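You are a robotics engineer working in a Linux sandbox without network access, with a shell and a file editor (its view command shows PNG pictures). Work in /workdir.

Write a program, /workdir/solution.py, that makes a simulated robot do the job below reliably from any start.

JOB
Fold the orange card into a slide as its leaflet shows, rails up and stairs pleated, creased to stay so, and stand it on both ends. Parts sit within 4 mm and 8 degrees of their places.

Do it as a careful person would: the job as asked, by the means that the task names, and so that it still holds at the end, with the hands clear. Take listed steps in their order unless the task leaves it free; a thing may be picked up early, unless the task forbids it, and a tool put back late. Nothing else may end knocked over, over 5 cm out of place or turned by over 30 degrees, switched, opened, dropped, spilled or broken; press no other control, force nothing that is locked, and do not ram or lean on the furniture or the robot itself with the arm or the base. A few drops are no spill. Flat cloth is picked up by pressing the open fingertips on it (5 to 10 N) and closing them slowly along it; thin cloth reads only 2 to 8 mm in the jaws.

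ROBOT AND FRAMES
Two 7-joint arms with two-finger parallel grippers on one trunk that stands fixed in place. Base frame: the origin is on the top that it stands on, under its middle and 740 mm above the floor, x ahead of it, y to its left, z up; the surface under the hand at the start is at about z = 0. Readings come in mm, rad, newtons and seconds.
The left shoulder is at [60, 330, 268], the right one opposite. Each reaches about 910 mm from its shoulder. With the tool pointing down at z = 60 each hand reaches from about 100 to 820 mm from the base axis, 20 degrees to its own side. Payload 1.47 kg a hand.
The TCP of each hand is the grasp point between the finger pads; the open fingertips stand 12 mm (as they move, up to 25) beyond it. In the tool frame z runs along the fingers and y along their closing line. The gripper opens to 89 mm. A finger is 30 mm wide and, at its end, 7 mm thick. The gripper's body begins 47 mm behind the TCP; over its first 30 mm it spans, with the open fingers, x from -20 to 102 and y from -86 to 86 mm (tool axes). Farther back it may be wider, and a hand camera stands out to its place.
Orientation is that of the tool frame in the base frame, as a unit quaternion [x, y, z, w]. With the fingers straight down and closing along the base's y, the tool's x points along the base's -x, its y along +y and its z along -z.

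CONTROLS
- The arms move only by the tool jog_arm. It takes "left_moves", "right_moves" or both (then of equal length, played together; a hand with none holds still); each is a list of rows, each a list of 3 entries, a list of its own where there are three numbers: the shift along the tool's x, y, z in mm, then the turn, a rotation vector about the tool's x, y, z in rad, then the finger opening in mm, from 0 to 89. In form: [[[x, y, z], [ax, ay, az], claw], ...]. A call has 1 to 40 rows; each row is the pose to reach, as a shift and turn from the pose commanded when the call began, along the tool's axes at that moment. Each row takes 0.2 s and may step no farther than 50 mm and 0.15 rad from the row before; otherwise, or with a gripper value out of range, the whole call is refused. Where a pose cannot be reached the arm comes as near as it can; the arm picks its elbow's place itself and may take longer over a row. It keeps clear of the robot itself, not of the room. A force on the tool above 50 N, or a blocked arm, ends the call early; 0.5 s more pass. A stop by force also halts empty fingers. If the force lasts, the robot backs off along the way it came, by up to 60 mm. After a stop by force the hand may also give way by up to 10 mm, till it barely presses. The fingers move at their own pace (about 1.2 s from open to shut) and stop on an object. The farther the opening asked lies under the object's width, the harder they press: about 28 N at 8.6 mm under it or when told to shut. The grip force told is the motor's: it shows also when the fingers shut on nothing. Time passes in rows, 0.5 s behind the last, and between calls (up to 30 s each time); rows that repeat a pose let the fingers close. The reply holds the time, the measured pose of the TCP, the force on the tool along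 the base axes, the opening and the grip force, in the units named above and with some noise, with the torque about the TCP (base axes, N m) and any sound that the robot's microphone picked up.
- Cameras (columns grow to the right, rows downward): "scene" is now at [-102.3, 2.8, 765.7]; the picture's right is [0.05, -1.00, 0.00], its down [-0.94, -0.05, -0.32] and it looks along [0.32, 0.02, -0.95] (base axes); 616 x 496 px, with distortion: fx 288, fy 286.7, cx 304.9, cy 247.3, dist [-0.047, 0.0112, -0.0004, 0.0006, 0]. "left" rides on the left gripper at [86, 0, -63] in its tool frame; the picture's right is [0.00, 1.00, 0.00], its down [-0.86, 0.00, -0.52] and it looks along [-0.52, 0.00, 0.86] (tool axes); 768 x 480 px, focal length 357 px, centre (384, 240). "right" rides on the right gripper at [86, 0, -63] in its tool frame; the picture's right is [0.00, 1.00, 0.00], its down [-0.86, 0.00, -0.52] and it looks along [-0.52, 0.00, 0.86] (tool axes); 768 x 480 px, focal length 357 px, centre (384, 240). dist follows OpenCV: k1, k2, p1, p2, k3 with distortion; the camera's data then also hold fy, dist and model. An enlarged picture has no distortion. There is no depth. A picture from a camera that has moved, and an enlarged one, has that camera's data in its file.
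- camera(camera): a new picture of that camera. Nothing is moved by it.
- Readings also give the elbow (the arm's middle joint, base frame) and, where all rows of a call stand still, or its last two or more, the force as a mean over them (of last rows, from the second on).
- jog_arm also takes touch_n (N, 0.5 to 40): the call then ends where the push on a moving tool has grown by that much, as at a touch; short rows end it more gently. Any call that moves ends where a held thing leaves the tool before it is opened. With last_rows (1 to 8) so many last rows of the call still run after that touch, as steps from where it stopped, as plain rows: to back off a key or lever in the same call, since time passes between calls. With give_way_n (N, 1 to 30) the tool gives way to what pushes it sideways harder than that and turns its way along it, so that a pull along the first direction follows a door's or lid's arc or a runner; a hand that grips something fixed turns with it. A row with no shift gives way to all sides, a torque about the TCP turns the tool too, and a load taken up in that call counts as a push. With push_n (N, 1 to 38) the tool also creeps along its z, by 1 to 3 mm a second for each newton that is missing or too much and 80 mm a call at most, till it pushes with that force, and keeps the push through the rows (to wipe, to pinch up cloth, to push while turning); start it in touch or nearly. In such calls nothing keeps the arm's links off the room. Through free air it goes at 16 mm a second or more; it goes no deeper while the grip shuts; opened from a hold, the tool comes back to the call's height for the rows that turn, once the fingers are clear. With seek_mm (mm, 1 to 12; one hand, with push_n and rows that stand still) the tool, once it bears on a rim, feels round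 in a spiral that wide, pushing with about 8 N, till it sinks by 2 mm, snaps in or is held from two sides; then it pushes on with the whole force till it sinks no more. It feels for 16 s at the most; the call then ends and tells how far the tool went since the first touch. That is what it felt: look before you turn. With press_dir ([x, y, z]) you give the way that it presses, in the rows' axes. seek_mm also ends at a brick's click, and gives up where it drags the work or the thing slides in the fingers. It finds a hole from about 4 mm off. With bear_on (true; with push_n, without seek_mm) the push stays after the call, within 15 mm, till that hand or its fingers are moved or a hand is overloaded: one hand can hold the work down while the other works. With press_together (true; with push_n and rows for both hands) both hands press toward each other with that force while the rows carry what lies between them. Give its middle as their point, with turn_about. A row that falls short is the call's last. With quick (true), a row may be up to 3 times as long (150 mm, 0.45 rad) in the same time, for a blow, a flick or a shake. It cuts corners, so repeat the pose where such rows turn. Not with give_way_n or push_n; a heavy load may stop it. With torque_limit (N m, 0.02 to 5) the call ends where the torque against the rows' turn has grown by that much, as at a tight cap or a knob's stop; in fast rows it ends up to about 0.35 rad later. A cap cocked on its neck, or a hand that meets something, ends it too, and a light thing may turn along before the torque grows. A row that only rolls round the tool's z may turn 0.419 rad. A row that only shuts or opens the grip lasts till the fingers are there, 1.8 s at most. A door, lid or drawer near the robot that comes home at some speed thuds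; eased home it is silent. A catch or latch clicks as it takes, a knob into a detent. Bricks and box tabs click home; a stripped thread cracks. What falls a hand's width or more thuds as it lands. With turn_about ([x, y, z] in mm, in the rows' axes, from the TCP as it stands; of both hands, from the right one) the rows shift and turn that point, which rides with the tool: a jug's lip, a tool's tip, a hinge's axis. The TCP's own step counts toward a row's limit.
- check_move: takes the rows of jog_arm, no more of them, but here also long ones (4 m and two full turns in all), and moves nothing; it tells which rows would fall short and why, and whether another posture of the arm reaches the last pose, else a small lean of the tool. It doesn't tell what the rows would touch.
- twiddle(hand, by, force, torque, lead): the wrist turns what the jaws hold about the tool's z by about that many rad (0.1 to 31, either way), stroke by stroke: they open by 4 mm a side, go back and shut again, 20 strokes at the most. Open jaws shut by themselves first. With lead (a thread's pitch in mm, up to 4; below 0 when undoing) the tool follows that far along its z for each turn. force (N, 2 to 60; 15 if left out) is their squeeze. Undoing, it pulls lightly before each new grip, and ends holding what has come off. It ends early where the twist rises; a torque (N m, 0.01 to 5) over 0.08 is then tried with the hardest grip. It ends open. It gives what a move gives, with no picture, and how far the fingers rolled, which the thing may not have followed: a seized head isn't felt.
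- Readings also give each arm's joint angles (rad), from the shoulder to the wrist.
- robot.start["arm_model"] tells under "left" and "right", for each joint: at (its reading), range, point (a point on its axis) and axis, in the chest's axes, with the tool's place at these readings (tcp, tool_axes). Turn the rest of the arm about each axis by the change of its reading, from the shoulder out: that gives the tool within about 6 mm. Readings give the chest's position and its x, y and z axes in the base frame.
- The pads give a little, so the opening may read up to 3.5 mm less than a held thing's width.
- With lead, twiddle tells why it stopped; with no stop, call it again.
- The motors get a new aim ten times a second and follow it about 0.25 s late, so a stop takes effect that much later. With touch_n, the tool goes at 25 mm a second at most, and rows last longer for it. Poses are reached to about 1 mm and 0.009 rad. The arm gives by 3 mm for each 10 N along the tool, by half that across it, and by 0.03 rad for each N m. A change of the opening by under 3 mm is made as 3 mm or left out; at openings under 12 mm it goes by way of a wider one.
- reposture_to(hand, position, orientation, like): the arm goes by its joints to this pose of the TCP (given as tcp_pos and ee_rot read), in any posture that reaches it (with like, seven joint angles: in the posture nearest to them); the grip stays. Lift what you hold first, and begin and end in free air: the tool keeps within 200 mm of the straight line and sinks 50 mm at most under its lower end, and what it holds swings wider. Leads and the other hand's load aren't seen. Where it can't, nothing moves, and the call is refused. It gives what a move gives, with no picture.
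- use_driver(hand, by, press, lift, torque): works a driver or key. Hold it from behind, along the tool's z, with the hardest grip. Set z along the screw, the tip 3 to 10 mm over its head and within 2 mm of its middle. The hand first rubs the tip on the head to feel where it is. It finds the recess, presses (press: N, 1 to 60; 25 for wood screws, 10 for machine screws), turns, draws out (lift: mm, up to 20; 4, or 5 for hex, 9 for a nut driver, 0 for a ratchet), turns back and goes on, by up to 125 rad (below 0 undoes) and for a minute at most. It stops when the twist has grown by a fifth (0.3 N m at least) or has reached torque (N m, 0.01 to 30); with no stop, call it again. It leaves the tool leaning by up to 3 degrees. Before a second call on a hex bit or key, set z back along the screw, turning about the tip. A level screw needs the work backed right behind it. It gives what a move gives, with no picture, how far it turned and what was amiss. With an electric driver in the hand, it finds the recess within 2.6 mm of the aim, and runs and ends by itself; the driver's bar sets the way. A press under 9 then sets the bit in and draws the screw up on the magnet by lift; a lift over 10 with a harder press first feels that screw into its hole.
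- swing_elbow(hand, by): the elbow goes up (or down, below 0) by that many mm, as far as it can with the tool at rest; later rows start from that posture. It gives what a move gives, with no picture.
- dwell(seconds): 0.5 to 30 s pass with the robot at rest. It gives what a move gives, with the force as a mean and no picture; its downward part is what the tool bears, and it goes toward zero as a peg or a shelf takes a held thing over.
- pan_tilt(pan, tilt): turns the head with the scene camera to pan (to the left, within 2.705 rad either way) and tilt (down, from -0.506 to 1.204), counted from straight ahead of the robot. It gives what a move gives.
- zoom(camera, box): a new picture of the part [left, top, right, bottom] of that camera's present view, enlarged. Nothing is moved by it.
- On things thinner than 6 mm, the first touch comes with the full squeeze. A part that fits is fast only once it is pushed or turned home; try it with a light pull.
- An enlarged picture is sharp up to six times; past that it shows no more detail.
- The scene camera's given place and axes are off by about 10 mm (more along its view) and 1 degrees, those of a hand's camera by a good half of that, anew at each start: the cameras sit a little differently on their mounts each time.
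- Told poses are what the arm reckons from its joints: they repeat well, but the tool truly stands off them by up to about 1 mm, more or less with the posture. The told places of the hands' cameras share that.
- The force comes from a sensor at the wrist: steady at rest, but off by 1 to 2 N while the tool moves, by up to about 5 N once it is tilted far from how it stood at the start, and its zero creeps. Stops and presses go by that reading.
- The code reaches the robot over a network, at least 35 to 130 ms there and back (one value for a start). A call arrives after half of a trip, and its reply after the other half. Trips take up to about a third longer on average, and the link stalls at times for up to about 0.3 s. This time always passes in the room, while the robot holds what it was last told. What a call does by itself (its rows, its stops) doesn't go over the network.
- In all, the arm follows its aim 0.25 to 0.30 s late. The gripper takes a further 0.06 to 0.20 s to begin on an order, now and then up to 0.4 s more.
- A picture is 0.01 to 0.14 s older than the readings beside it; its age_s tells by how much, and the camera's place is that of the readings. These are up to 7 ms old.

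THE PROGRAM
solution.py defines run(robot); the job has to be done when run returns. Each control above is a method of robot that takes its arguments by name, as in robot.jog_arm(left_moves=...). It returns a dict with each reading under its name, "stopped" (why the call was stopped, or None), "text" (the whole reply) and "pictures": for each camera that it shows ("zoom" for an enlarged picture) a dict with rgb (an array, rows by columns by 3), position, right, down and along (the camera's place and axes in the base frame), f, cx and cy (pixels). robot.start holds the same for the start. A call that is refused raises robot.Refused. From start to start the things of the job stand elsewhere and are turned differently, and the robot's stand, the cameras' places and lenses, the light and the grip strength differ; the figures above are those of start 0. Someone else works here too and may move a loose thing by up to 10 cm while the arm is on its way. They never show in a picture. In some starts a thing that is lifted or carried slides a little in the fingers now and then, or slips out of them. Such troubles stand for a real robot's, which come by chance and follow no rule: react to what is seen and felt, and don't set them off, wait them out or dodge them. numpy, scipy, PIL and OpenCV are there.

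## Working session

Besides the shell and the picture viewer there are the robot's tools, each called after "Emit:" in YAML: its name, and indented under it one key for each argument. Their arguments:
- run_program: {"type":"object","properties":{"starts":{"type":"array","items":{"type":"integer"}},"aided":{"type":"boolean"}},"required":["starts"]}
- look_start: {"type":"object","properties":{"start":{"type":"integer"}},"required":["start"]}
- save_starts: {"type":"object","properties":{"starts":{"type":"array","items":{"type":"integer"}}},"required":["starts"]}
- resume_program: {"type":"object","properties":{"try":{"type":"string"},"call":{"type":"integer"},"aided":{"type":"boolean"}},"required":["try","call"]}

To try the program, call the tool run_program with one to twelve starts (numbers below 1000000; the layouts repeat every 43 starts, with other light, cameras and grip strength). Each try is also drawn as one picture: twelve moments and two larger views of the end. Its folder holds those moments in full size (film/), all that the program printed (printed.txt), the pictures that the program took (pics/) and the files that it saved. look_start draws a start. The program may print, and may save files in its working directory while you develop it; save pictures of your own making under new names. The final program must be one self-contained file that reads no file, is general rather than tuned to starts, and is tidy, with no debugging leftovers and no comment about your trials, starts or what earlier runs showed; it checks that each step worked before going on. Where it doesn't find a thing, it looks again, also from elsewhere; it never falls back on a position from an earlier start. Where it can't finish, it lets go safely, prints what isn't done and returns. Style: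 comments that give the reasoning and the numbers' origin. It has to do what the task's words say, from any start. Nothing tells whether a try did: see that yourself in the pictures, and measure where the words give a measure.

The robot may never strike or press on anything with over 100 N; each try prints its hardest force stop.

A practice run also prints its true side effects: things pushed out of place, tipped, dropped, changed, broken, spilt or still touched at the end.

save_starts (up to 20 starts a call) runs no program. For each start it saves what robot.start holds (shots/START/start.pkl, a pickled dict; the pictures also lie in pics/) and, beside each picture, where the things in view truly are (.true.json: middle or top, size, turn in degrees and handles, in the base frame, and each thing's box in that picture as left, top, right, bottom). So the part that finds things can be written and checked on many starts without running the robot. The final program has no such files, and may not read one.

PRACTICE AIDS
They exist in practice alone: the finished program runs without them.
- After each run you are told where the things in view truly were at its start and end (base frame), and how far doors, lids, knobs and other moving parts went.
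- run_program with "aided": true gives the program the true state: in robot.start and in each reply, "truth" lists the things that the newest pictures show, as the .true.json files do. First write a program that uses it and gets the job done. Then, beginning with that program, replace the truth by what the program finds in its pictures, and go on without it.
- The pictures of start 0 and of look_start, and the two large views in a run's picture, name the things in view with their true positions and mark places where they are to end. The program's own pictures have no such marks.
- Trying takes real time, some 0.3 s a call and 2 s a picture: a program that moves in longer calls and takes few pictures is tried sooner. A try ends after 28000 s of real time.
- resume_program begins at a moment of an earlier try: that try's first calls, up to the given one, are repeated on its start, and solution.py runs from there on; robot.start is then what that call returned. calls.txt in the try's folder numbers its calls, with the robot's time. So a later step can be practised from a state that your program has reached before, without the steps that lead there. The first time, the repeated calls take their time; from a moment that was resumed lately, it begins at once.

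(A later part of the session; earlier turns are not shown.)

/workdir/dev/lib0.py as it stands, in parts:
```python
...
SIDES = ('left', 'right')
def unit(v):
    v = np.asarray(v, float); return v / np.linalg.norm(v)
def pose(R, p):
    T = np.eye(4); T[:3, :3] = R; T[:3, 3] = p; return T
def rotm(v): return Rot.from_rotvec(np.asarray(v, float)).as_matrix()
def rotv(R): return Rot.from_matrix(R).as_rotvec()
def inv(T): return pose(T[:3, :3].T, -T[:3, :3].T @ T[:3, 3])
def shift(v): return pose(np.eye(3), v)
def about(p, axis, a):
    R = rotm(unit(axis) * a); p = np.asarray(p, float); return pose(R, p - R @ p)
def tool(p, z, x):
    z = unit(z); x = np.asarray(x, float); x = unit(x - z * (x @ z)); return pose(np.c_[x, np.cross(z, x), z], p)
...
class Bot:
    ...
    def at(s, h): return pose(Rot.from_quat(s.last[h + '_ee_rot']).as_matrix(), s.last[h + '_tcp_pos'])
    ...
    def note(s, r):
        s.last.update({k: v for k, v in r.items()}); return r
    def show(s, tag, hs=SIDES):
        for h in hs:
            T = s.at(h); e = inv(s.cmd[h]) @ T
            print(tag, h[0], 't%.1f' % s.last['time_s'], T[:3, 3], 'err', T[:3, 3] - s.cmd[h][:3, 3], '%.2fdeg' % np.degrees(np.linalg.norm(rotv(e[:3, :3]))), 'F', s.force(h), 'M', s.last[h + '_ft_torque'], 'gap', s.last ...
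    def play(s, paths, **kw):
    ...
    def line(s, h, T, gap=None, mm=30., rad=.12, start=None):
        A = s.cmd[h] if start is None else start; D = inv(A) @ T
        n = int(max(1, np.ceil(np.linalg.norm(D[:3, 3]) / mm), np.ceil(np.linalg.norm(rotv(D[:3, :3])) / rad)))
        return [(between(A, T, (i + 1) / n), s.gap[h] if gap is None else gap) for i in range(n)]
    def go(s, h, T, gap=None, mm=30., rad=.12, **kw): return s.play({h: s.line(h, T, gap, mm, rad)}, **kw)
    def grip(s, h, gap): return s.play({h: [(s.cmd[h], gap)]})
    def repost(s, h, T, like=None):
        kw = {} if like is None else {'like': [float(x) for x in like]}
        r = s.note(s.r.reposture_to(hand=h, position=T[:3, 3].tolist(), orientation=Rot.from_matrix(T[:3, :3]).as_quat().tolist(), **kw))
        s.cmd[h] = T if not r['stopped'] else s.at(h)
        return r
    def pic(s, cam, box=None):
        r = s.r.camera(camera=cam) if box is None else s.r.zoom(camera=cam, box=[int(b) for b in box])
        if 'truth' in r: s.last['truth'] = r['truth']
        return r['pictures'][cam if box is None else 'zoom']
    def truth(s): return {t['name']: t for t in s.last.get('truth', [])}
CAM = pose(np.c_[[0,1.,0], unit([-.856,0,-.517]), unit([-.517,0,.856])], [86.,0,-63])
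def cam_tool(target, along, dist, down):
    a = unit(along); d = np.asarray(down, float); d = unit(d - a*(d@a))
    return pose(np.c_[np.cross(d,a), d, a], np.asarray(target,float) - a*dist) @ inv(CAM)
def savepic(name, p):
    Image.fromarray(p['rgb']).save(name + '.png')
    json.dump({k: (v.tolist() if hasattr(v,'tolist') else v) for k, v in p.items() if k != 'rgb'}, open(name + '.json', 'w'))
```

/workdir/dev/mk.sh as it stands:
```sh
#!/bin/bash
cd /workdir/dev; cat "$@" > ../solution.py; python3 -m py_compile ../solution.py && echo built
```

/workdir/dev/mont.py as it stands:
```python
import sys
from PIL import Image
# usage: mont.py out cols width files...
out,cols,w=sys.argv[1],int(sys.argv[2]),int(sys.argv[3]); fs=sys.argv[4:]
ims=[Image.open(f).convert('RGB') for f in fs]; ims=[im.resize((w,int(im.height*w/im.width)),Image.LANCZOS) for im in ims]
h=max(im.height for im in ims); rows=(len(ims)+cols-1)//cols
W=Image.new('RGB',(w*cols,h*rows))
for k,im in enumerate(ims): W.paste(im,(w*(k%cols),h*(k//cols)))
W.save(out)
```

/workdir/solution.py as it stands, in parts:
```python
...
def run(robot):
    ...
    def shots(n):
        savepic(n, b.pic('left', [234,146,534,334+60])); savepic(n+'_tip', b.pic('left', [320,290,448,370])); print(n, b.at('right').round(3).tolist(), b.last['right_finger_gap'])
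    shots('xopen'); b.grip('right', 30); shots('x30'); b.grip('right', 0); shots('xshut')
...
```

```bash
cd /workdir/dev; cat > /tmp/k.py <<'EOF'
exec(open('/workdir/dev/lib0.py').read())
for st in (0,9,4):
  s=pickle.load(open(f'/workdir/shots/{st}/start.pkl','rb'))
  for h in SIDES:
    m=s['arm_model'][h]
    T=np.eye(4); print(st,h)
    for i in range(7):
        print('  ',i,(T[:3,:3]@m['point'][i]+T[:3,3]).round(1), (T[:3,:3]@m['axis'][i]).round(3))
        T=T@about(m['point'][i],m['axis'][i],-m['at'][i])
    E=T@pose(np.array(m['tool_axes']).T,m['tcp']); print(E[:3].round(3).tolist())
  if st==9: break
EOF
python3 /tmp/k.py
```

```text
0 left
   0 [ 60. 330.   0.] [ 0.  0. -1.]
   1 [ 60. 330.   0.] [0. 1. 0.]
   2 [ 60. 330. 293.] [-0.  0. -1.]
   3 [112.5 330.  293. ] [-0.  1.  0.]
   4 [ 35.  330.  635.5] [-0.  0. -1.]
   5 [ 35.  330.  635.5] [0. 1. 0.]
   6 [-41.  330.  732.5] [-0. -0. -1.]
[[-1.0, 0.0, 0.0, -41.022], [-0.0, -1.0, 0.0, 329.95], [0.0, 0.0, 1.0, 882.342]]
0 right
   0 [  60. -330.    0.] [0. 0. 1.]
   1 [  60. -330.    0.] [-0.  1.  0.]
   2 [  59.9 -330.   293. ] [ 0. -0.  1.]
   3 [ 112.5 -330.1  293. ] [ 0.  1. -0.]
   4 [  35.  -330.   635.5] [-0.  0.  1.]
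   5 [  35.  -330.   635.5] [ 0.  1. -0.]
   6 [ -41.  -330.   732.5] [-0.  0.  1.]
[[-1.0, -0.0, -0.0, -41.077], [0.0, -1.0, 0.0, -329.984], [-0.0, 0.0, 1.0, 882.268]]
9 left
   0 [ 60. 330.   0.] [ 0.  0. -1.]
   1 [ 60. 330.   0.] [0. 1. 0.]
   2 [ 60. 330. 293.] [ 0.  0. -1.]
   3 [112.5 330.  293. ] [0. 1. 0.]
   4 [ 34.9 330.  635.4] [ 0. -0. -1.]
   5 [ 34.9 330.  635.4] [ 0.  1. -0.]
   6 [-41.1 330.1 732.4] [ 0. -0. -1.]
[[-1.0, -0.0, -0.0, -41.215], [0.0, -1.0, 0.0, 330.161], [-0.0, 0.0, 1.0, 882.244]]
9 right
   0 [  60. -330.    0.] [0. 0. 1.]
   1 [  60. -330.    0.] [0. 1. 0.]
   2 [  60. -330.  293.] [ 0. -0.  1.]
   3 [ 112.5 -330.   293. ] [ 0.  1. -0.]
   4 [  34.9 -330.   635.5] [0. 0. 1.]
   5 [  34.9 -330.   635.5] [ 0.  1. -0.]
   6 [ -41.1 -330.   732.5] [0. 0. 1.]
[[-1.0, -0.0, 0.0, -41.061], [0.0, -1.0, 0.0, -330.065], [0.0, 0.0, 1.0, 882.292]]
```

```bash
cd /workdir/dev; cat > kin0.py <<'EOF'
class Arm:
    def __init__(s, start, h):
        m = start['arm_model'][h]; C = pose(np.array(start['chest axes']).T, start['chest position'])
        T = np.eye(4); s.p = []; s.a = []
        for i in range(7):
            W = C @ T
            s.p.append(W[:3, :3] @ m['point'][i] + W[:3, 3]); s.a.append(unit(W[:3, :3] @ m['axis'][i]))
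            T = T @ about(m['point'][i], m['axis'][i], -m['at'][i])
        s.T0 = C @ T @ pose(Rot.from_matrix(np.array(m['tool_axes']).T).as_matrix(), m['tcp'])
        s.p = np.array(s.p); s.a = np.array(s.a); s.lo, s.hi = np.array(m['range']).T
        s.K = np.array([[[0, -a[2], a[1]], [a[2], 0, -a[0]], [-a[1], a[0], 0]] for a in s.a]); s.K2 = s.K @ s.K
    def fk(s, q):
        Rs = np.eye(3) + np.sin(q)[:, None, None] * s.K + (1 - np.cos(q))[:, None, None] * s.K2
        R = np.eye(3); t = np.zeros(3); P = np.empty((7, 3)); A = np.empty((7, 3))
        for i in range(7):
            P[i] = R @ s.p[i] + t; A[i] = R @ s.a[i]
            R = R @ Rs[i]; t = P[i] - R @ s.p[i]
        return pose(R, t) @ s.T0, P, A
    def ik(s, T, q, like=None, it=60, margin=.06):
        q = np.array(q, float)
        for k in range(it):
            E, P, A = s.fk(q)
            e = np.r_[(T[:3, 3] - E[:3, 3]) / 300, rotv(T[:3, :3] @ E[:3, :3].T)]
            J = np.r_[np.cross(A, E[:3, 3] - P).T / 300, A.T]
            Ji = J.T @ np.linalg.inv(J @ J.T + 1e-4 * np.eye(6) + .05 * (e @ e) * np.eye(6))
            d = Ji @ e
            if like is not None and k < it - 10: d += .3 * (np.eye(7) - Ji @ J) @ (like - q)
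            elif e @ e < 1e-8: break
            q = np.clip(q + d * min(1, .4 / (abs(d).max() + 1e-9)), s.lo + margin, s.hi - margin)
        return q, np.linalg.norm(e)
    def all(s, T, n=30, seed=0):
        rg = np.random.default_rng(seed); out = []
        for k in range(n):
            q, e = s.ik(T, rg.uniform(s.lo * .7, s.hi * .7))
            if e < 1e-3: out.append(q)
        return out
EOF
cat > /tmp/k.py <<'EOF'
exec(open('/workdir/dev/lib0.py').read()); exec(open('/workdir/dev/kin0.py').read())
s=pickle.load(open(f'/workdir/shots/0/start.pkl','rb'))
L=Arm(s,'left'); q0=np.array(s['left_joint angles'])
print(L.fk(q0)[0])
for T in (cam_tool([330,-200,470],[0,-1,0],400,[0,0,1]),cam_tool([330,-200,470],[0,-1,0],400,[1,0,0]),cam_tool([330,-200,470],[0,-1,0],400,[-1,0,0]),cam_tool([0,0,300],[-.8,-1,-.1],450,[0,0,1]),cam_tool([170,-60,0],[0,0,-1],450,[1,0,0]),cam_tool([170,-60,0],[0,0,-1],450,[0,-1,0])):
    q,e=L.ik(T,q0); print(T[:3,3],T[:3,2],q,e,L.fk(q)[1][3],len(L.all(T,10)))
EOF
time python3 /tmp/k.py
```

```text
[[ -1.     0.     0.   563.45]
 [  0.     1.    -0.    95.56]
 [ -0.    -0.    -1.   261.42]
 [  0.     0.     0.     1.  ]]
[330.   101.61 511.04] [ 0.   -0.86 -0.52] [ 2.55 -1.8  -0.37  2.16 -1.09  1.64 -2.99] 0.015762924435373953 [316.54 479.38 247.89] 5
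[371.04 101.61 470.  ] [-0.52 -0.86  0.  ] [-0.21 -0.06  0.16  2.02  1.33  2.12 -2.99] 0.6055204991709711 [ 94.5  328.9  563.78] 5
[288.96 101.61 470.  ] [ 0.52 -0.86  0.  ] [-0.7  -0.94  0.37  2.79 -1.27 -1.59 -2.99] 0.46150003690855496 [-85.98 181.65 481.1 ] 6
[216.99 271.23 368.29] [-0.51 -0.63 -0.58] [ 2.99 -1.96  0.27  2.29 -0.51  2.33 -2.91] 0.37613678412936047 [344.64 386.6  202.4 ] 3
[211.04 -60.   351.61] [-0.52  0.   -0.86] [ 0.29  0.02  0.66  1.71  0.43  1.74 -2.19] 1.8562192284496625e-06 [ 95.88 285.76 560.3 ] 5
[ 170.   -101.04  351.61] [ 0.    0.52 -0.86] [ 0.7   0.65  1.17  1.11 -0.52  2.25 -2.99] 0.00020900206575148598 [175.94 168.32 489.54] 4
real	0m0.673s
user	0m0.841s
sys	0m0.036s
```

```bash
cd /workdir/dev; cat >> lib0.py <<'EOF'
def proj(p, X):
    d = np.asarray(X, float) - p['position']; z = d @ p['along']; x = d @ p['right'] / z; y = d @ p['down'] / z
    if 'dist' in p:
        k1, k2, p1, p2, k3 = p['dist']; r = x*x + y*y; g = 1 + r*(k1 + r*(k2 + r*k3))
        x, y = x*g + 2*p1*x*y + p2*(r + 2*x*x), y*g + p1*(r + 2*y*y) + 2*p2*x*y
    return np.stack([p['cx'] + p['f']*x, p['cy'] + p.get('fy', p['f'])*y], -1)
def zoom_at(b, cam, full, X, w):
    u, v = proj(full, X); h = w * full['rgb'].shape[0] / full['rgb'].shape[1]
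    return b.pic(cam, [u - w/2, v - h/2, u + w/2, v + h/2])
EOF
cat > e1.py <<'EOF'
def run(robot):
    b = Bot(robot)
    up = lambda h: shift([0,0,420-b.cmd[h][2,3]]) @ b.cmd[h]
    b.play({h: b.line(h, up(h)) for h in SIDES})
    b.go('left', tool([400,300,420],[0,0,-1],[-1,0,0]))
    b.note(robot.pan_tilt(pan=0., tilt=.8)); full = b.pic('scene')
    P = np.array([300,20,450.]); v = unit(P - full['position'])
    b.repost('right', tool(P,[0,1,0],-v))
    def shots(n):
        savepic(n, zoom_at(b,'scene',full,P+[0,-70,0],200)); savepic(n+'_tip', zoom_at(b,'scene',full,P+[0,-10,0],100)); print(n, b.at('right').round(3)[:3].tolist(), b.last['right_finger_gap'])
    shots('xopen'); b.grip('right', 14); shots('x14')
    b.go('right', about(P,[0,1,0],np.pi/2) @ b.cmd['right']); shots('y14')
    b.go('right', shift([50,-350,0]) @ b.cmd['right'])
    b.go('left', cam_tool([170,-60,0],[0,0,-1],450,[1,0,0])); savepic('card', b.pic('left')); savepic('card_z', b.pic('left',[204,128,564,352])); b.show('card')
    b.go('left', tool([230,120,420],[0,0,-1],[-1,0,0]))
    b.go('left', tool([230,120,420],[0,-.3,-1],[0,1,0])); savepic('post0', b.pic('left')); b.show('post')
    b.go('left', tool([180,200,420],[-.2,-.5,-1],[.5,1,0])); savepic('post', b.pic('left')); b.show('post')
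EOF
./mk.sh lib0.py e1.py
```

```text
built
```

Emit:
run_program:
  starts: [0]
  aided: true

```text
start 0: the program ran to its end; ended at 30 s after 22 calls; force stops 0; side effects: none; picture: runs/006_start0/film.png
truly, at the start (base frame, mm): orange card slide middle [161.0, -23.0, 1.0], turned -69.0 degrees; slide leaflet middle [401.0, 15.0, 133.0], turned -84.0 degrees; orange card slide bottom riser middle [252.0, -255.0, 1.0], turned to -0.0 degrees (shut -94.0, open 0.0); orange card slide lower tread middle [242.0, -229.0, 1.0], turned to -0.0 degrees (shut 94.0, open 0.0); orange card slide middle riser middle [232.0, -203.0, 1.0], turned to -0.0 degrees (shut -94.0, open 0.0); orange card slide upper tread middle [221.0, -177.0, 1.0], turned to -0.0 degrees (shut 94.0, open 0.0); orange card slide top riser middle [211.0, -151.0, 1.0], turned to -0.0 degrees (shut -94.0, open 0.0); orange card slide platform middle [198.0, -118.0, 1.0], turned to -0.0 degrees (shut -42.0, open 0.0); water chute middle [438.0, -667.0, 48.0], turned -90.0 degrees; tower staircase middle [275.0, -600.0, 35.0], turned -90.0 degrees; wooden parts holder middle [410.0, -675.0, 44.0], turned -90.0 degrees
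truly, at the end (base frame, mm): orange card slide middle [161.0, -23.0, 1.0], turned -69.0 degrees; slide leaflet middle [401.0, 15.0, 133.0], turned -84.0 degrees
truly, parts that move: orange card slide bottom riser turns from -94 (shut) to 0 (open) degrees: -0 at the start, -0 to -0 on the way, -0 at the end; orange card slide lower tread turns from 94 (shut) to 0 (open) degrees: -0 at the start, -0 to -0 on the way, -0 at the end; orange card slide middle riser turns from -94 (shut) to 0 (open) degrees: -0 at the start, -0 to -0 on the way, -0 at the end; orange card slide upper tread turns from 94 (shut) to 0 (open) degrees: -0 at the start, -0 to -0 on the way, -0 at the end; orange card slide top riser turns from -94 (shut) to 0 (open) degrees: -0 at the start, -0 to -0 on the way, -0 at the end; orange card slide platform turns from -42 (shut) to 0 (open) degrees: -0 at the start, -0 to -0 on the way, -0 at the end; orange card slide far rail turns from 92 (shut) to 0 (open) degrees: 0 at the start, 0 to 0 on the way, 0 at the end; orange card slide near rail turns from 92 (shut) to 0 (open) degrees: 0 at the start, 0 to 0 on the way, 0 at the end
xopen [[-0.723, 0.691, -0.003, 300.0], [-0.003, 0.001, 1.0, 19.7], [0.691, 0.723, 0.001, 449.8]] 88.8
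x14 [[-0.723, 0.69, -0.003, 300.3], [-0.002, 0.002, 1.0, 19.9], [0.69, 0.723, -0.0, 449.8]] 14.0
y14 [[0.691, 0.723, -0.004, 299.9], [0.001, 0.004, 1.0, 19.9], [0.723, -0.691, 0.001, 449.6]] 14.0
card l t22.3 [210.1 -59.4 351.3] err [-0.94  0.6  -0.31] 0.30deg F [-0.6  0.5 -0.1] M [-0.06, -0.03, 0.06] gap 88.8 0.0 None
card r t22.3 [ 350.3 -330.2  449.7] err [ 0.3 -0.2 -0.3] 0.25deg F [-0.5  0.2 -0.1] M [0.08, 0.08, -0.04] gap 14.0 0.0 None
post l t28.3 [230.  119.6 419.5] err [ 0.  -0.4 -0.5] 0.19deg F [-0.6  0.1  0.2] M [0.02, -0.09, 0.03] gap 88.8 0.0 None
post r t28.3 [ 350.3 -330.1  449.7] err [ 0.3 -0.1 -0.3] 0.25deg F [-0.7  0.3 -0.1] M [0.1, 0.09, -0.08] gap 14.0 0.0 None
post l t30.2 [179.9 200.4 419.1] err [-0.1  0.4 -0.9] 0.29deg F [-0.6  0.   0.3] M [0.08, -0.08, 0.05] gap 88.8 0.0 None
post r t30.2 [ 350.3 -330.2  449.7] err [ 0.3 -0.2 -0.3] 0.25deg F [-0.6  0.2 -0.2] M [0.1, 0.08, -0.06] gap 14.0 0.0 None
```

```bash
cd /workdir/runs/006_start0; cat > /workdir/dev/grid.py <<'EOF'
exec(open('/workdir/dev/lib0.py').read())
def loadpic(n):
    p={k:(np.array(v) if isinstance(v,list) else v) for k,v in json.load(open(n+'.json')).items()}
    p['rgb']=np.array(Image.open(n+'.png').convert('RGB')); return p
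def rectify(p,O,U,V,ur,vr,res,step=None,gain=1):
    u=np.arange(ur[0],ur[1],res); v=np.arange(vr[0],vr[1],res)
    X=np.asarray(O,float)+u[None,:,None]*np.asarray(U,float)+v[:,None,None]*np.asarray(V,float)
    m=proj(p,X).astype(np.float32); im=cv2.remap(p['rgb'],m[...,0],m[...,1],cv2.INTER_CUBIC)
    if gain!=1: im=(255*(im/255.)**gain).astype(np.uint8)
    if step:
        for a in np.arange(np.ceil(ur[0]/step)*step,ur[1],step):
            c=int((a-ur[0])/res); im[::4,c]=(0,255,255); cv2.putText(im,'%d'%a,(c+1,10),0,.35,(0,0,255))
        for a in np.arange(np.ceil(vr[0]/step)*step,vr[1],step):
            c=int((a-vr[0])/res); im[c,::4]=(0,255,255); cv2.putText(im,'%d'%a,(1,c-1),0,.35,(0,0,255))
    return im
EOF
cat > /tmp/k.py <<'EOF'
exec(open('/workdir/dev/grid.py').read())
ims=[]
for n in ('xopen','x14','y14'):
    p=loadpic(n); ims.append(rectify(p,[300,20,450],[0,1,0],[.69,0,.723],(-170,50),(-110,110),.4,20,.6))
Image.fromarray(np.hstack(ims)).save('/tmp/m.png')
ims=[]
for n in ('x14_tip','y14_tip'):
    p=loadpic(n); ims.append(rectify(p,[300,20,450],[0,1,0],[.69,0,.723],(-60,40),(-45,45),.15,10,.5))
Image.fromarray(np.hstack(ims)).save('/tmp/m2.png')
EOF
python3 /tmp/k.py; python3 ../../dev/mont.py /tmp/m3.png 2 768 card_z.png post.png
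```

```text
(no output)
```

View /tmp/m.png

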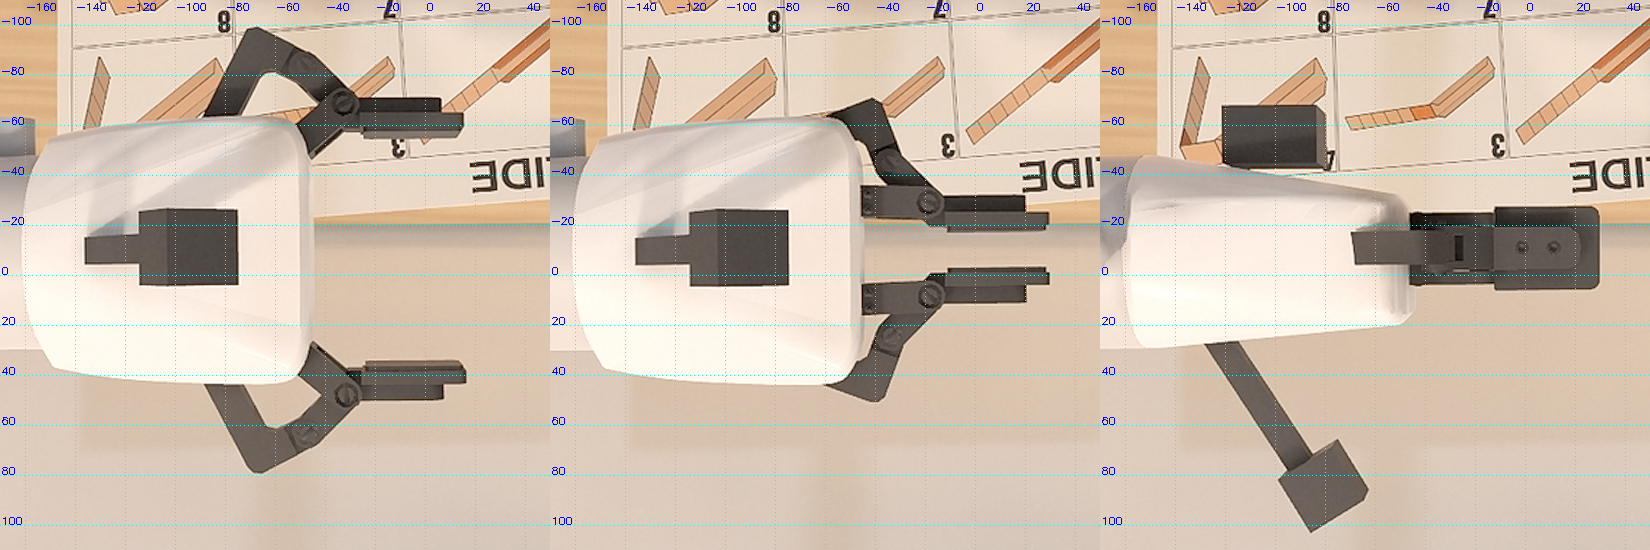

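View /tmp/m2.png

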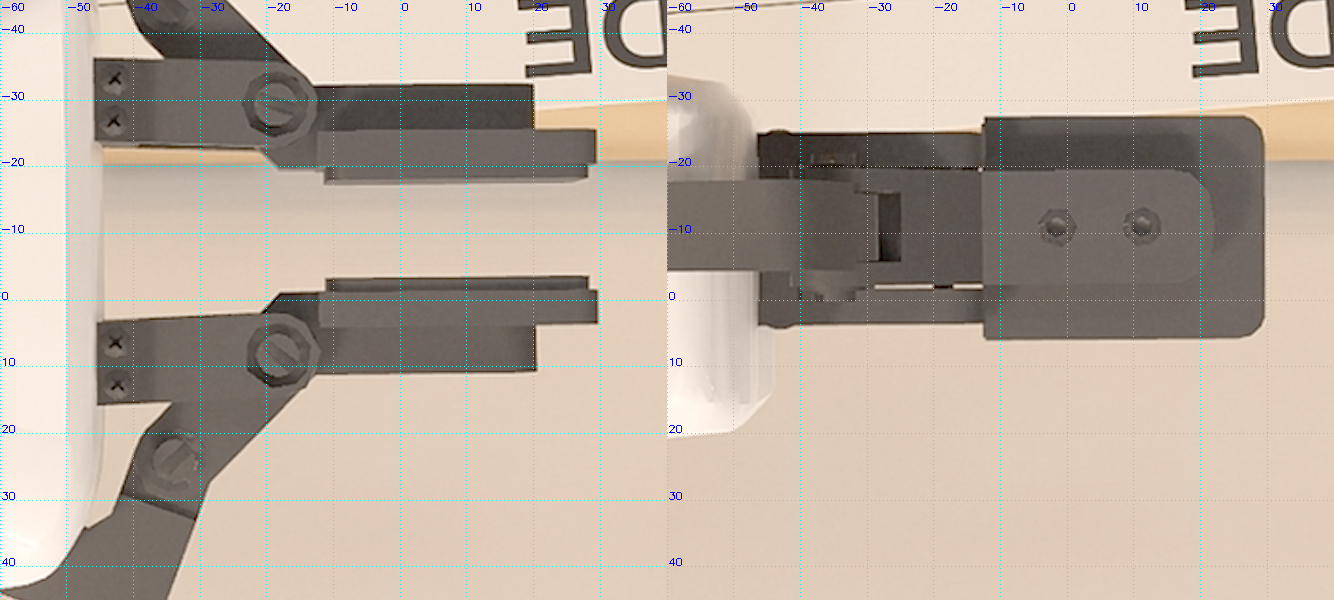

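View /tmp/m3.png

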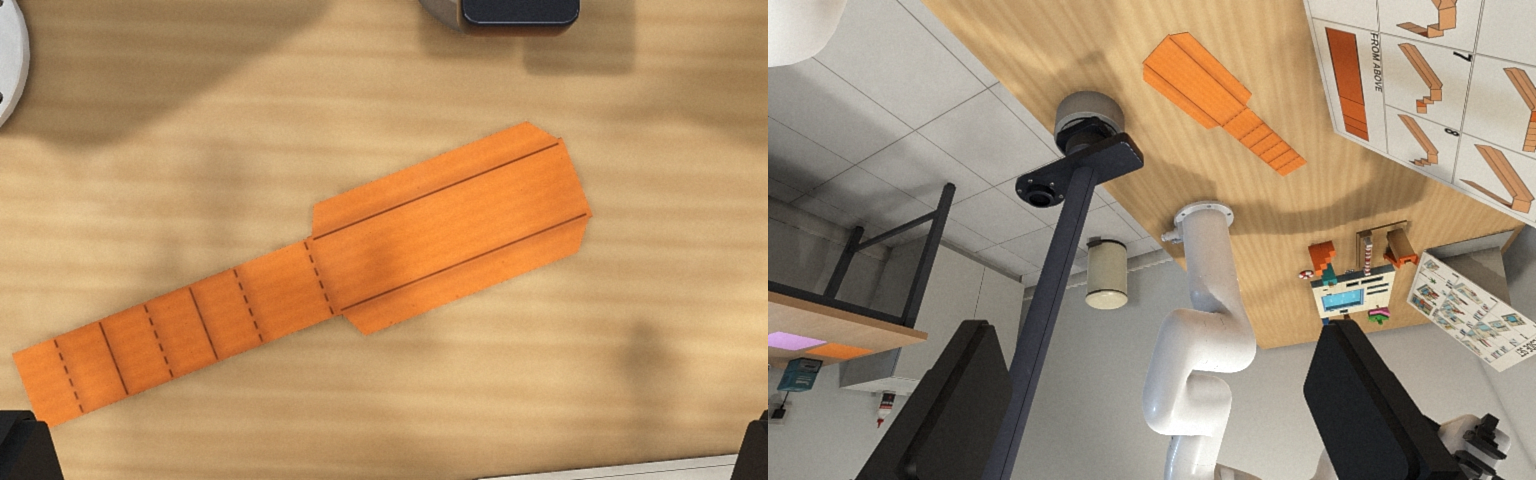

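```bash
cd /workdir/runs/006_start0; cat > /tmp/k.py <<'EOF'
exec(open('/workdir/dev/grid.py').read())
p=loadpic('card_z'); a=np.radians(-68.6)
im=rectify(p,[161,-23,1.5],[np.cos(a),np.sin(a),0],[np.sin(a),-np.cos(a),0],(-95,275),(-55,55),.25,10)
Image.fromarray(im).save('/tmp/m.png')
# post: draw candidate wireframe
p=loadpic('post'); q=loadpic('card'); s=loadpic('../001_start0/pics/000_scene'); 
def draw(p,sc):
    im=cv2.resize(p['rgb'],None,fx=sc,fy=sc)
    def poly(X,c): cv2.polylines(im,[(proj(p,np.array(X,float))*sc).astype(np.int32)],True,c,1)
    t=np.linspace(0,6.28,30)
    for z in (0,70): poly(np.c_[45*np.cos(t),45*np.sin(t),0*t+z],(0,255,0))
    poly([[55,25,150],[55,-25,150],[-100,-25,150],[-100,25,150]],(255,0,0))
    for z in (150,400): poly([[-5,15,z],[-5,-15,z],[-35,-15,z],[-35,15,z]],(0,255,255))
    return im
Image.fromarray(np.hstack([draw(p,2)[100:600,400:900],draw(q,2)[0:500,600:1100],draw(s,3)[700:1200,680:1180]])).save('/tmp/m2.png')
EOF
python3 /tmp/k.py
```

```text
(no output)
```

View /tmp/m.png

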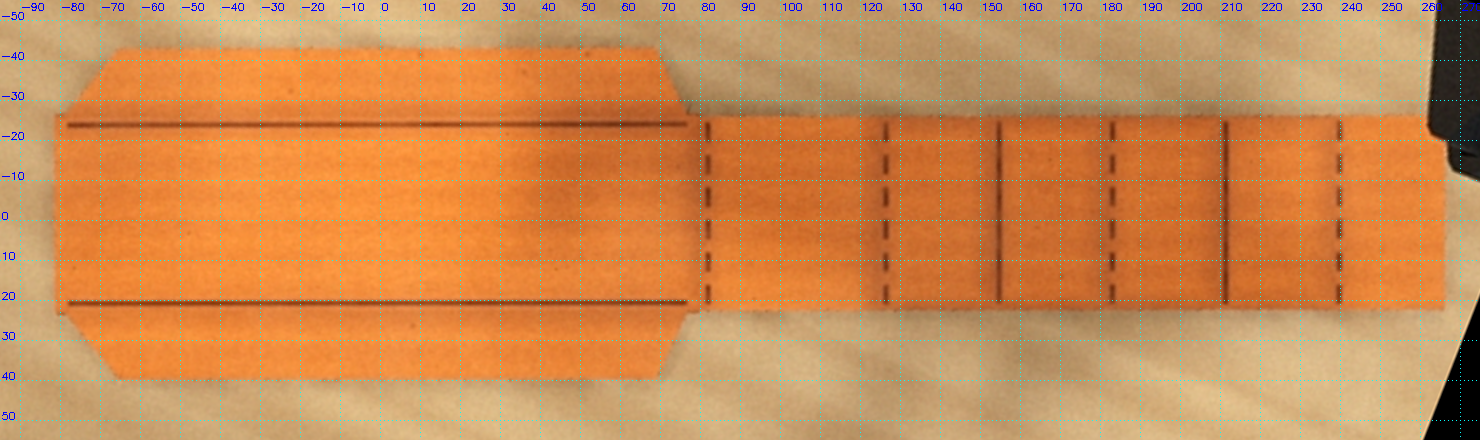

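View /tmp/m2.png

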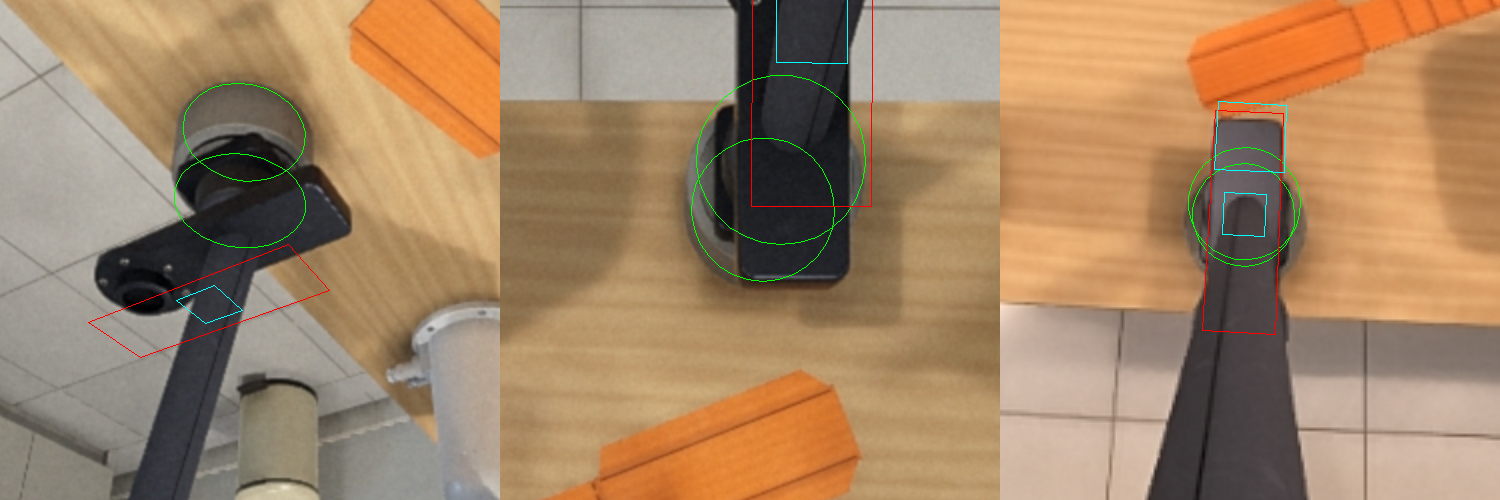

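```bash
cd /workdir; cat runs/006_start0/x14.json; echo; python3 - <<'EOF'
import pickle,numpy as np
np.set_printoptions(precision=1,suppress=True)
for i in (0,1,3,4,9,14,19,30):
    s=pickle.load(open(f'/workdir/shots/{i}/start.pkl','rb')); p=s['pictures']['scene']
    print(i,s['head pan, tilt'],p['position'],np.round(p['along'],2).tolist(),p['f'],p['rgb'].shape, s['pictures']['left']['f'], s['pictures']['right']['f'], s['pictures']['left']['rgb'].shape, list(s['pictures']['left']))
EOF
```

```text
{"position": [-68.8, 0.1, 799.1], "right": [0.0018, -1.0, 0.0], "down": [-0.7167, -0.0013, -0.6973], "along": [0.6973, 0.0013, -0.7167], "f": 874.8, "cx": 221.0, "cy": 288.2, "age_s": 0.023}
0 [0.051, 1.239] [-102.3    2.8  765.7] [0.32, 0.02, -0.95] 288.0 (496, 616, 3) 357.3 357.3 (480, 768, 3) ['position', 'right', 'down', 'along', 'f', 'cx', 'cy', 'age_s', 'rgb']
1 [0.344, 1.148] [-98.   22.2 771.3] [0.39, 0.14, -0.91] 282.2 (496, 616, 3) 357.3 357.3 (480, 768, 3) ['position', 'right', 'down', 'along', 'f', 'cx', 'cy', 'age_s', 'rgb']
3 [-0.25, 0.965] [-82.1 -19.9 784.9] [0.55, -0.14, -0.82] 246.7 (496, 616, 3) 357.3 357.3 (480, 768, 3) ['position', 'right', 'down', 'along', 'f', 'cx', 'cy', 'age_s', 'rgb']
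4 [0.784, 1.058] [-108.    51.8  777.8] [0.35, 0.35, -0.87] 340.2 (496, 616, 3) 357.3 357.3 (480, 768, 3) ['position', 'right', 'down', 'along', 'f', 'cx', 'cy', 'age_s', 'rgb']
9 [-0.696, 1.201] [-113.   -39.4  768.1] [0.28, -0.23, -0.93] 327.4 (496, 616, 3) 357.3 357.3 (480, 768, 3) ['position', 'right', 'down', 'along', 'f', 'cx', 'cy', 'age_s', 'rgb']
14 [0.07, 1.066] [-87.4   5.  777.1] [0.48, 0.03, -0.88] 263.8 (496, 616, 3) 357.3 357.3 (480, 768, 3) ['position', 'right', 'down', 'along', 'f', 'cx', 'cy', 'age_s', 'rgb']
19 [-0.583, 1.251] [-112.7  -31.2  765.1] [0.26, -0.17, -0.95] 264.9 (496, 616, 3) 357.3 357.3 (480, 768, 3) ['position', 'right', 'down', 'along', 'f', 'cx', 'cy', 'age_s', 'rgb']
30 [0.642, 1.075] [-102.4   43.2  776.5] [0.38, 0.28, -0.88] 312.9 (496, 616, 3) 357.3 357.3 (480, 768, 3) ['position', 'right', 'down', 'along', 'f', 'cx', 'cy', 'age_s', 'rgb']
```

```bash
cd /workdir/dev
cat >> lib0.py <<'EOF'
def tipz(g): return -29.9 + 55*np.sqrt(1 - ((g/2 - 9)/55)**2)
def angles(b):
    return {k[18:]: v['now'] for k, v in b.truth().items() if 'now' in v}
def card_truth(b):
    t = b.truth()['orange card slide']; a = np.radians(t['yaw'])
    return pose(rotm([0,0,a]), [t['centre'][0], t['centre'][1], 0]) @ shift([-80,0,0])
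def still(b, h, n=3): return b.play({h: [(b.cmd[h], b.gap[h])]*n})
EOF
cat > e2.py <<'EOF'
def run(robot):
    b = Bot(robot)
    C = pose(rotm([0,0,np.radians(-68.6)]), [161,-23,0]) @ shift([-80,0,0])
    up = lambda h: shift([0,0,380-b.cmd[h][2,3]]) @ b.cmd[h]
    b.play({h: b.line(h, up(h)) for h in SIDES})
    h='right'
    def T(u,v,w,g): return C @ tool([u,v,w+tipz(g)],[0,0,-1],[-1,0,0])
    b.go(h, T(110,0,330,0), 0); b.show('over',[h]); print(b.last['right_joint angles'])
    for v in (55, 0):
        b.go(h, T(110,v,8,0)); still(b,h); b.show('8',[h])
        b.go(h, T(110,v,-5,0), mm=1, touch_n=2); b.show('touch',[h]); print(b.last['text'][:200])
        for k in range(4):
            still(b,h); b.show('st',[h]); b.go(h, shift([0,0,-1]) @ b.cmd[h])
        b.go(h, T(110,v,8,0))
    b.go(h, T(110,-32,8,24), 24); still(b,h); b.show('open',[h])
    savepic('own', b.pic('right')); print(angles(b))
    b.go('left', cam_tool((C@[110,-32,0,1])[:3], C[:3,:3]@[1,0,-.6], 260, C[:3,:3]@[1,0,0])); b.show('look',['left']); print(b.last['left_joint angles'])
    savepic('look', b.pic('left')); print(angles(b))
EOF
cat > /tmp/k.py <<'EOF'
exec(open('/workdir/dev/lib0.py').read()); exec(open('/workdir/dev/kin0.py').read())
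s=pickle.load(open(f'/workdir/shots/0/start.pkl','rb'))
C = pose(rotm([0,0,np.radians(-68.6)]), [161,-23,0]) @ shift([-80,0,0])
L=Arm(s,'left'); q0=np.array(s['left_joint angles']);R=Arm(s,'right'); q1=np.array(s['right_joint angles'])
for x in (1,-1):
  T=C @ tool([110,0,30],[0,0,-1],[x,0,0]); print(x,R.ik(T,q1), L.ik(T,q0))
for d in (1,-1):
  T=cam_tool((C@[110,-32,0,1])[:3], C[:3,:3]@[1,0,-.6], 260, C[:3,:3]@[d,0,0]); print(T[:3],L.ik(T,q0))
EOF
python3 /tmp/k.py
```

```text
1 (array([-0.59,  1.01,  1.59,  2.73, -1.31,  1.07, -2.99]), np.float64(0.008827786848910947)) (array([ 0.62,  0.2 ,  0.63,  2.51, -0.26,  0.48,  0.28]), np.float64(2.976753638737862e-05))
-1 (array([-1.07,  0.16,  2.18,  2.84, -0.33,  0.41, -0.52]), np.float64(2.593212762328084e-05)) (array([ 0.48,  0.23,  0.77,  2.51, -0.34,  0.49, -2.8 ]), np.float64(3.873809263239079e-07))
[[ -0.32   0.93   0.17  99.29]
 [  0.82   0.36  -0.44  46.76]
 [ -0.47   0.    -0.88 118.34]] (array([ 1.31, -0.91,  0.47,  3.1 ,  0.42,  0.35, -2.99]), np.float64(0.29687304121012287))
[[-0.   -0.93  0.36 83.88]
 [ 0.   -0.36 -0.93 86.08]
 [ 1.    0.    0.   47.95]] (array([ 1.15,  1.33,  0.31,  3.1 ,  2.99,  2.85, -2.99]), np.float64(0.5993724739342672))
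```

```bash
cd /workdir/dev; cat > /tmp/k.py <<'EOF'
exec(open('/workdir/dev/lib0.py').read()); exec(open('/workdir/dev/kin0.py').read())
s=pickle.load(open(f'/workdir/shots/0/start.pkl','rb'))
L=Arm(s,'left'); q0=np.array(s['left_joint angles'])
for p,z,x in (([200,110,70],[0,-.2,-1],[0,1,0]),([200,110,70],[0,-.4,-1],[.2,1,0]),([190,90,60],[0,-.5,-1],[-1,0,0]),([190,90,60],[0,-.5,-1],[-1,1,0])):
  T=tool(p,z,x); print(L.ik(T,q0), (T@CAM)[:3,2:].T)
EOF
python3 /tmp/k.py
python3 - <<'EOF'
s=open('/workdir/dev/e2.py').read()
s=s.replace("""b.go('left', cam_tool((C@[110,-32,0,1])[:3], C[:3,:3]@[1,0,-.6], 260, C[:3,:3]@[1,0,0]))""","""b.go('left', tool([200,160,380],[0,0,-1],[-1,0,0])); b.go('left', tool([190,100,60],[0,-.5,-1],[-1,1.5,0]))""")
open('/workdir/dev/e2.py','w').write(s)
EOF
./mk.sh lib0.py e2.py
```

```text
(array([ 1.84, -1.1 , -1.28,  3.  , -1.25,  0.95, -2.99]), np.float64(0.014692571120600273)) [[  0.    -0.67  -0.74]
 [200.   206.69 114.91]]
(array([ 1.67, -1.52, -1.53,  3.09, -1.55,  1.14, -2.99]), np.float64(0.312417151805131)) [[ -0.11  -0.79  -0.61]
 [218.11 211.46  97.27]]
(array([ 1.46, -0.49, -0.34,  3.1 ,  0.99,  0.04, -2.99]), np.float64(0.15165362654989128)) [[  0.52  -0.38  -0.77]
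 [104.   118.17 116.35]]
(array([ 1.37, -0.57, -0.8 ,  3.1 , -0.36,  0.05, -2.92]), np.float64(0.3207554090485728)) [[  0.39  -0.69  -0.61]
 [125.9  169.45  90.71]]
built
```

Emit:
run_program:
  starts: [0]
  aided: true

```text
start 0: the program ran to its end; ended at 43 s after 32 calls; force stops 0; side effects: none; picture: runs/007_start0/film.png
truly, at the start (base frame, mm): orange card slide middle [161.0, -23.0, 1.0], turned -69.0 degrees; slide leaflet middle [401.0, 15.0, 133.0], turned -84.0 degrees; orange card slide bottom riser middle [252.0, -255.0, 1.0], turned to -0.0 degrees (shut -94.0, open 0.0); orange card slide lower tread middle [242.0, -229.0, 1.0], turned to -0.0 degrees (shut 94.0, open 0.0); orange card slide middle riser middle [232.0, -203.0, 1.0], turned to -0.0 degrees (shut -94.0, open 0.0); orange card slide upper tread middle [221.0, -177.0, 1.0], turned to -0.0 degrees (shut 94.0, open 0.0); orange card slide top riser middle [211.0, -151.0, 1.0], turned to -0.0 degrees (shut -94.0, open 0.0); orange card slide platform middle [198.0, -118.0, 1.0], turned to -0.0 degrees (shut -42.0, open 0.0); water chute middle [438.0, -667.0, 48.0], turned -90.0 degrees; tower staircase middle [275.0, -600.0, 35.0], turned -90.0 degrees; wooden parts holder middle [410.0, -675.0, 44.0], turned -90.0 degrees
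truly, at the end (base frame, mm): orange card slide middle [161.0, -22.0, 1.0], turned -69.0 degrees; orange card slide near rail middle [131.0, -35.0, 1.0], turned to 0.0 degrees (shut 92.0, open 0.0); orange card slide far rail middle [192.0, -11.0, 1.0], turned to 0.0 degrees (shut 92.0, open 0.0); orange card slide platform middle [198.0, -117.0, 1.0], turned to -0.0 degrees (shut -42.0, open 0.0); orange card slide top riser middle [212.0, -151.0, 1.0], turned to -0.0 degrees (shut -94.0, open 0.0); orange card slide upper tread middle [222.0, -177.0, 1.0], turned to -0.0 degrees (shut 94.0, open 0.0); orange card slide middle riser middle [232.0, -203.0, 1.0], turned to -0.0 degrees (shut -94.0, open 0.0); orange card slide lower tread middle [242.0, -229.0, 1.0], turned to -0.0 degrees (shut 94.0, open 0.0); slide leaflet middle [401.0, 15.0, 133.0], turned -84.0 degrees; orange card slide bottom riser middle [252.0, -255.0, 1.0], turned to -0.0 degrees (shut -94.0, open 0.0)
truly, parts that move: orange card slide bottom riser turns from -94 (shut) to 0 (open) degrees: -0 at the start, -0 to -0 on the way, -0 at the end; orange card slide lower tread turns from 94 (shut) to 0 (open) degrees: -0 at the start, -0 to -0 on the way, -0 at the end; orange card slide middle riser turns from -94 (shut) to 0 (open) degrees: -0 at the start, -0 to -0 on the way, -0 at the end; orange card slide upper tread turns from 94 (shut) to 0 (open) degrees: -0 at the start, -0 to -0 on the way, -0 at the end; orange card slide top riser turns from -94 (shut) to 0 (open) degrees: -0 at the start, -0 to -0 on the way, -0 at the end; orange card slide platform turns from -42 (shut) to 0 (open) degrees: -0 at the start, -0 to -0 on the way, -0 at the end; orange card slide near rail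 turns from 92 (shut) to 0 (open) degrees: 0 at the start, 0 to 0 on the way, 0 at the end; orange card slide far rail turns from 92 (shut) to 0 (open) degrees: 0 at the start, 0 to 0 on the way, 0 at the end
stopped in row 9 (right hand): the force on the tool changed by as much as was asked; the commanded pose now lies on the row's line, as far along as the tool got
time_s: 11.5
left_tcp_pos: [564.0, 96.7, 379.6]
left_ee_rot: [-0.001, 1.0, 0.0, 0.0]
left_ft_force: [0.1, 0.2, -0.2]
left_ft_torque: [-0.02, 0.02, 0.0]
left_finger_gap: 88.8
left_gripper_force: 0.0
le
st r t12.7 [223.1 -30.9  24.6] err [ 0.  -0.2  0. ] 0.00deg F [-0.2  0.  -0.1] M [0.01, -0.04, 0.0] gap 0.0 23.0 None
st r t14.7 [223.1 -30.8  24.5] err [ 0.  -0.1  0.9] 0.00deg F [-0.7 -1.9  3.9] M [0.06, 0.02, 0.01] gap 0.0 22.4 None
st r t16.6 [223.2 -30.8  24.5] err [ 0.1 -0.1  1.9] 0.11deg F [-1.7 -3.8  8.6] M [0.03, 0.05, 0.03] gap 0.0 22.5 None
st r t18.6 [223.2 -30.8  24.5] err [ 0.1 -0.1  2.9] 0.16deg F [-2.6 -5.8 12.9] M [0.02, 0.08, 0.03] gap 0.0 22.7 None
8 r t22.4 [172.2 -51.4  31.7] err [ 0.25 -0.47 -0.66] 0.13deg F [-0.2 -0.1 -0.1] M [0.02, -0.03, 0.0] gap 0.0 22.6 None
touch r t24.5 [171.8 -50.9  26.4] err [0. 0. 0.] 0.00deg F [-0.1 -0.4  0.6] M [0.08, -0.03, -0.01] gap 0.0 22.0 stopped in row 8 (right hand): the force on the tool changed by as much as was asked; the commanded pose now lies on the row's line, as far along as the tool got
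time_s: 24.5
left_tcp_pos: [564.0, 96.7, 379.6]
left_ee_rot: [-0.001, 1.0, 0.0, 0.001]
left_ft_force: [-0.1, 0.2, -0.1]
left_ft_torque: [-0.03, -0.01, 0.0]
left_finger_gap: 88.8
left_gripper_force: 0.
st r t25.7 [171.8 -50.9  26.4] err [0. 0. 0.] 0.00deg F [ 0.  -0.6  0.5] M [0.08, -0.02, 0.0] gap 0.0 22.6 None
st r t27.6 [171.8 -50.7  26.3] err [0.  0.2 0.9] 0.00deg F [-0.6 -1.2  3.6] M [0.03, 0.0, 0.0] gap 0.0 22.0 None
st r t29.6 [171.9 -50.7  26.3] err [0.1 0.2 1.9] 0.11deg F [-1.6 -1.2  6.5] M [0.04, 0.0, 0.0] gap 0.0 22.3 None
st r t31.6 [172.  -50.6  26.2] err [0.2 0.3 2.8] 0.11deg F [-2.2 -2.8 10.5] M [0.0, 0.02, 0.02] gap 0.0 22.4 None
open r t35.3 [142.4 -63.8  33.2] err [ 0.25 -1.19  0.18] 0.42deg F [-0.1 -0.5 -0.1] M [0.08, -0.02, -0.01] gap 23.9 0.1 None
{'near rail': 0.0, 'far rail': 0.0, 'platform': -0.0, 'top riser': -0.0, 'upper tread': -0.0, 'middle riser': -0.0, 'lower tread': -0.0, 'bottom riser': -0.0}
look l t43.2 [189.9 100.   59.7] err [-0.1  0.  -0.3] 0.32deg F [-0.4  0.2  0.5] M [0.05, -0.07, 0.04] gap 88.8 0.0 None
[1.637, -1.091, -1.573, 3.117, -1.585, 0.625, -2.447]
{'near rail': 0.0, 'far rail': 0.0, 'platform': -0.0, 'top riser': -0.0, 'upper tread': -0.0, 'middle riser': -0.0, 'lower tread': -0.0, 'bottom riser': -0.0}
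```

```bash
cd /workdir/dev; sed -i "s/s.last\[h + '_gripper_force'\], s.last\['stopped'\])/s.last[h + '_gripper_force'], (s.last['stopped'] or '').split('\\\\n')[0][:90])/" lib0.py; grep -n "gripper_force" lib0.py | cut -c 200-; cd ../runs/007_start0; python3 ../../dev/mont.py /tmp/m.png 2 700 own.png look.png; tail -8 calls.txt
```

```text
_torque'], 'gap', s.last[h + '_finger_gap'], s.last[h + '_gripper_force'], (s.last['stopped'] or '').split('\n')[0][:90])
25 32.4 s jog_arm
26 33.1 s jog_arm
27 34.1 s jog_arm
28 35.3 s jog_arm
29 35.4 s camera
30 38.9 s jog_arm
31 43.2 s jog_arm
32 43.2 s camera
```

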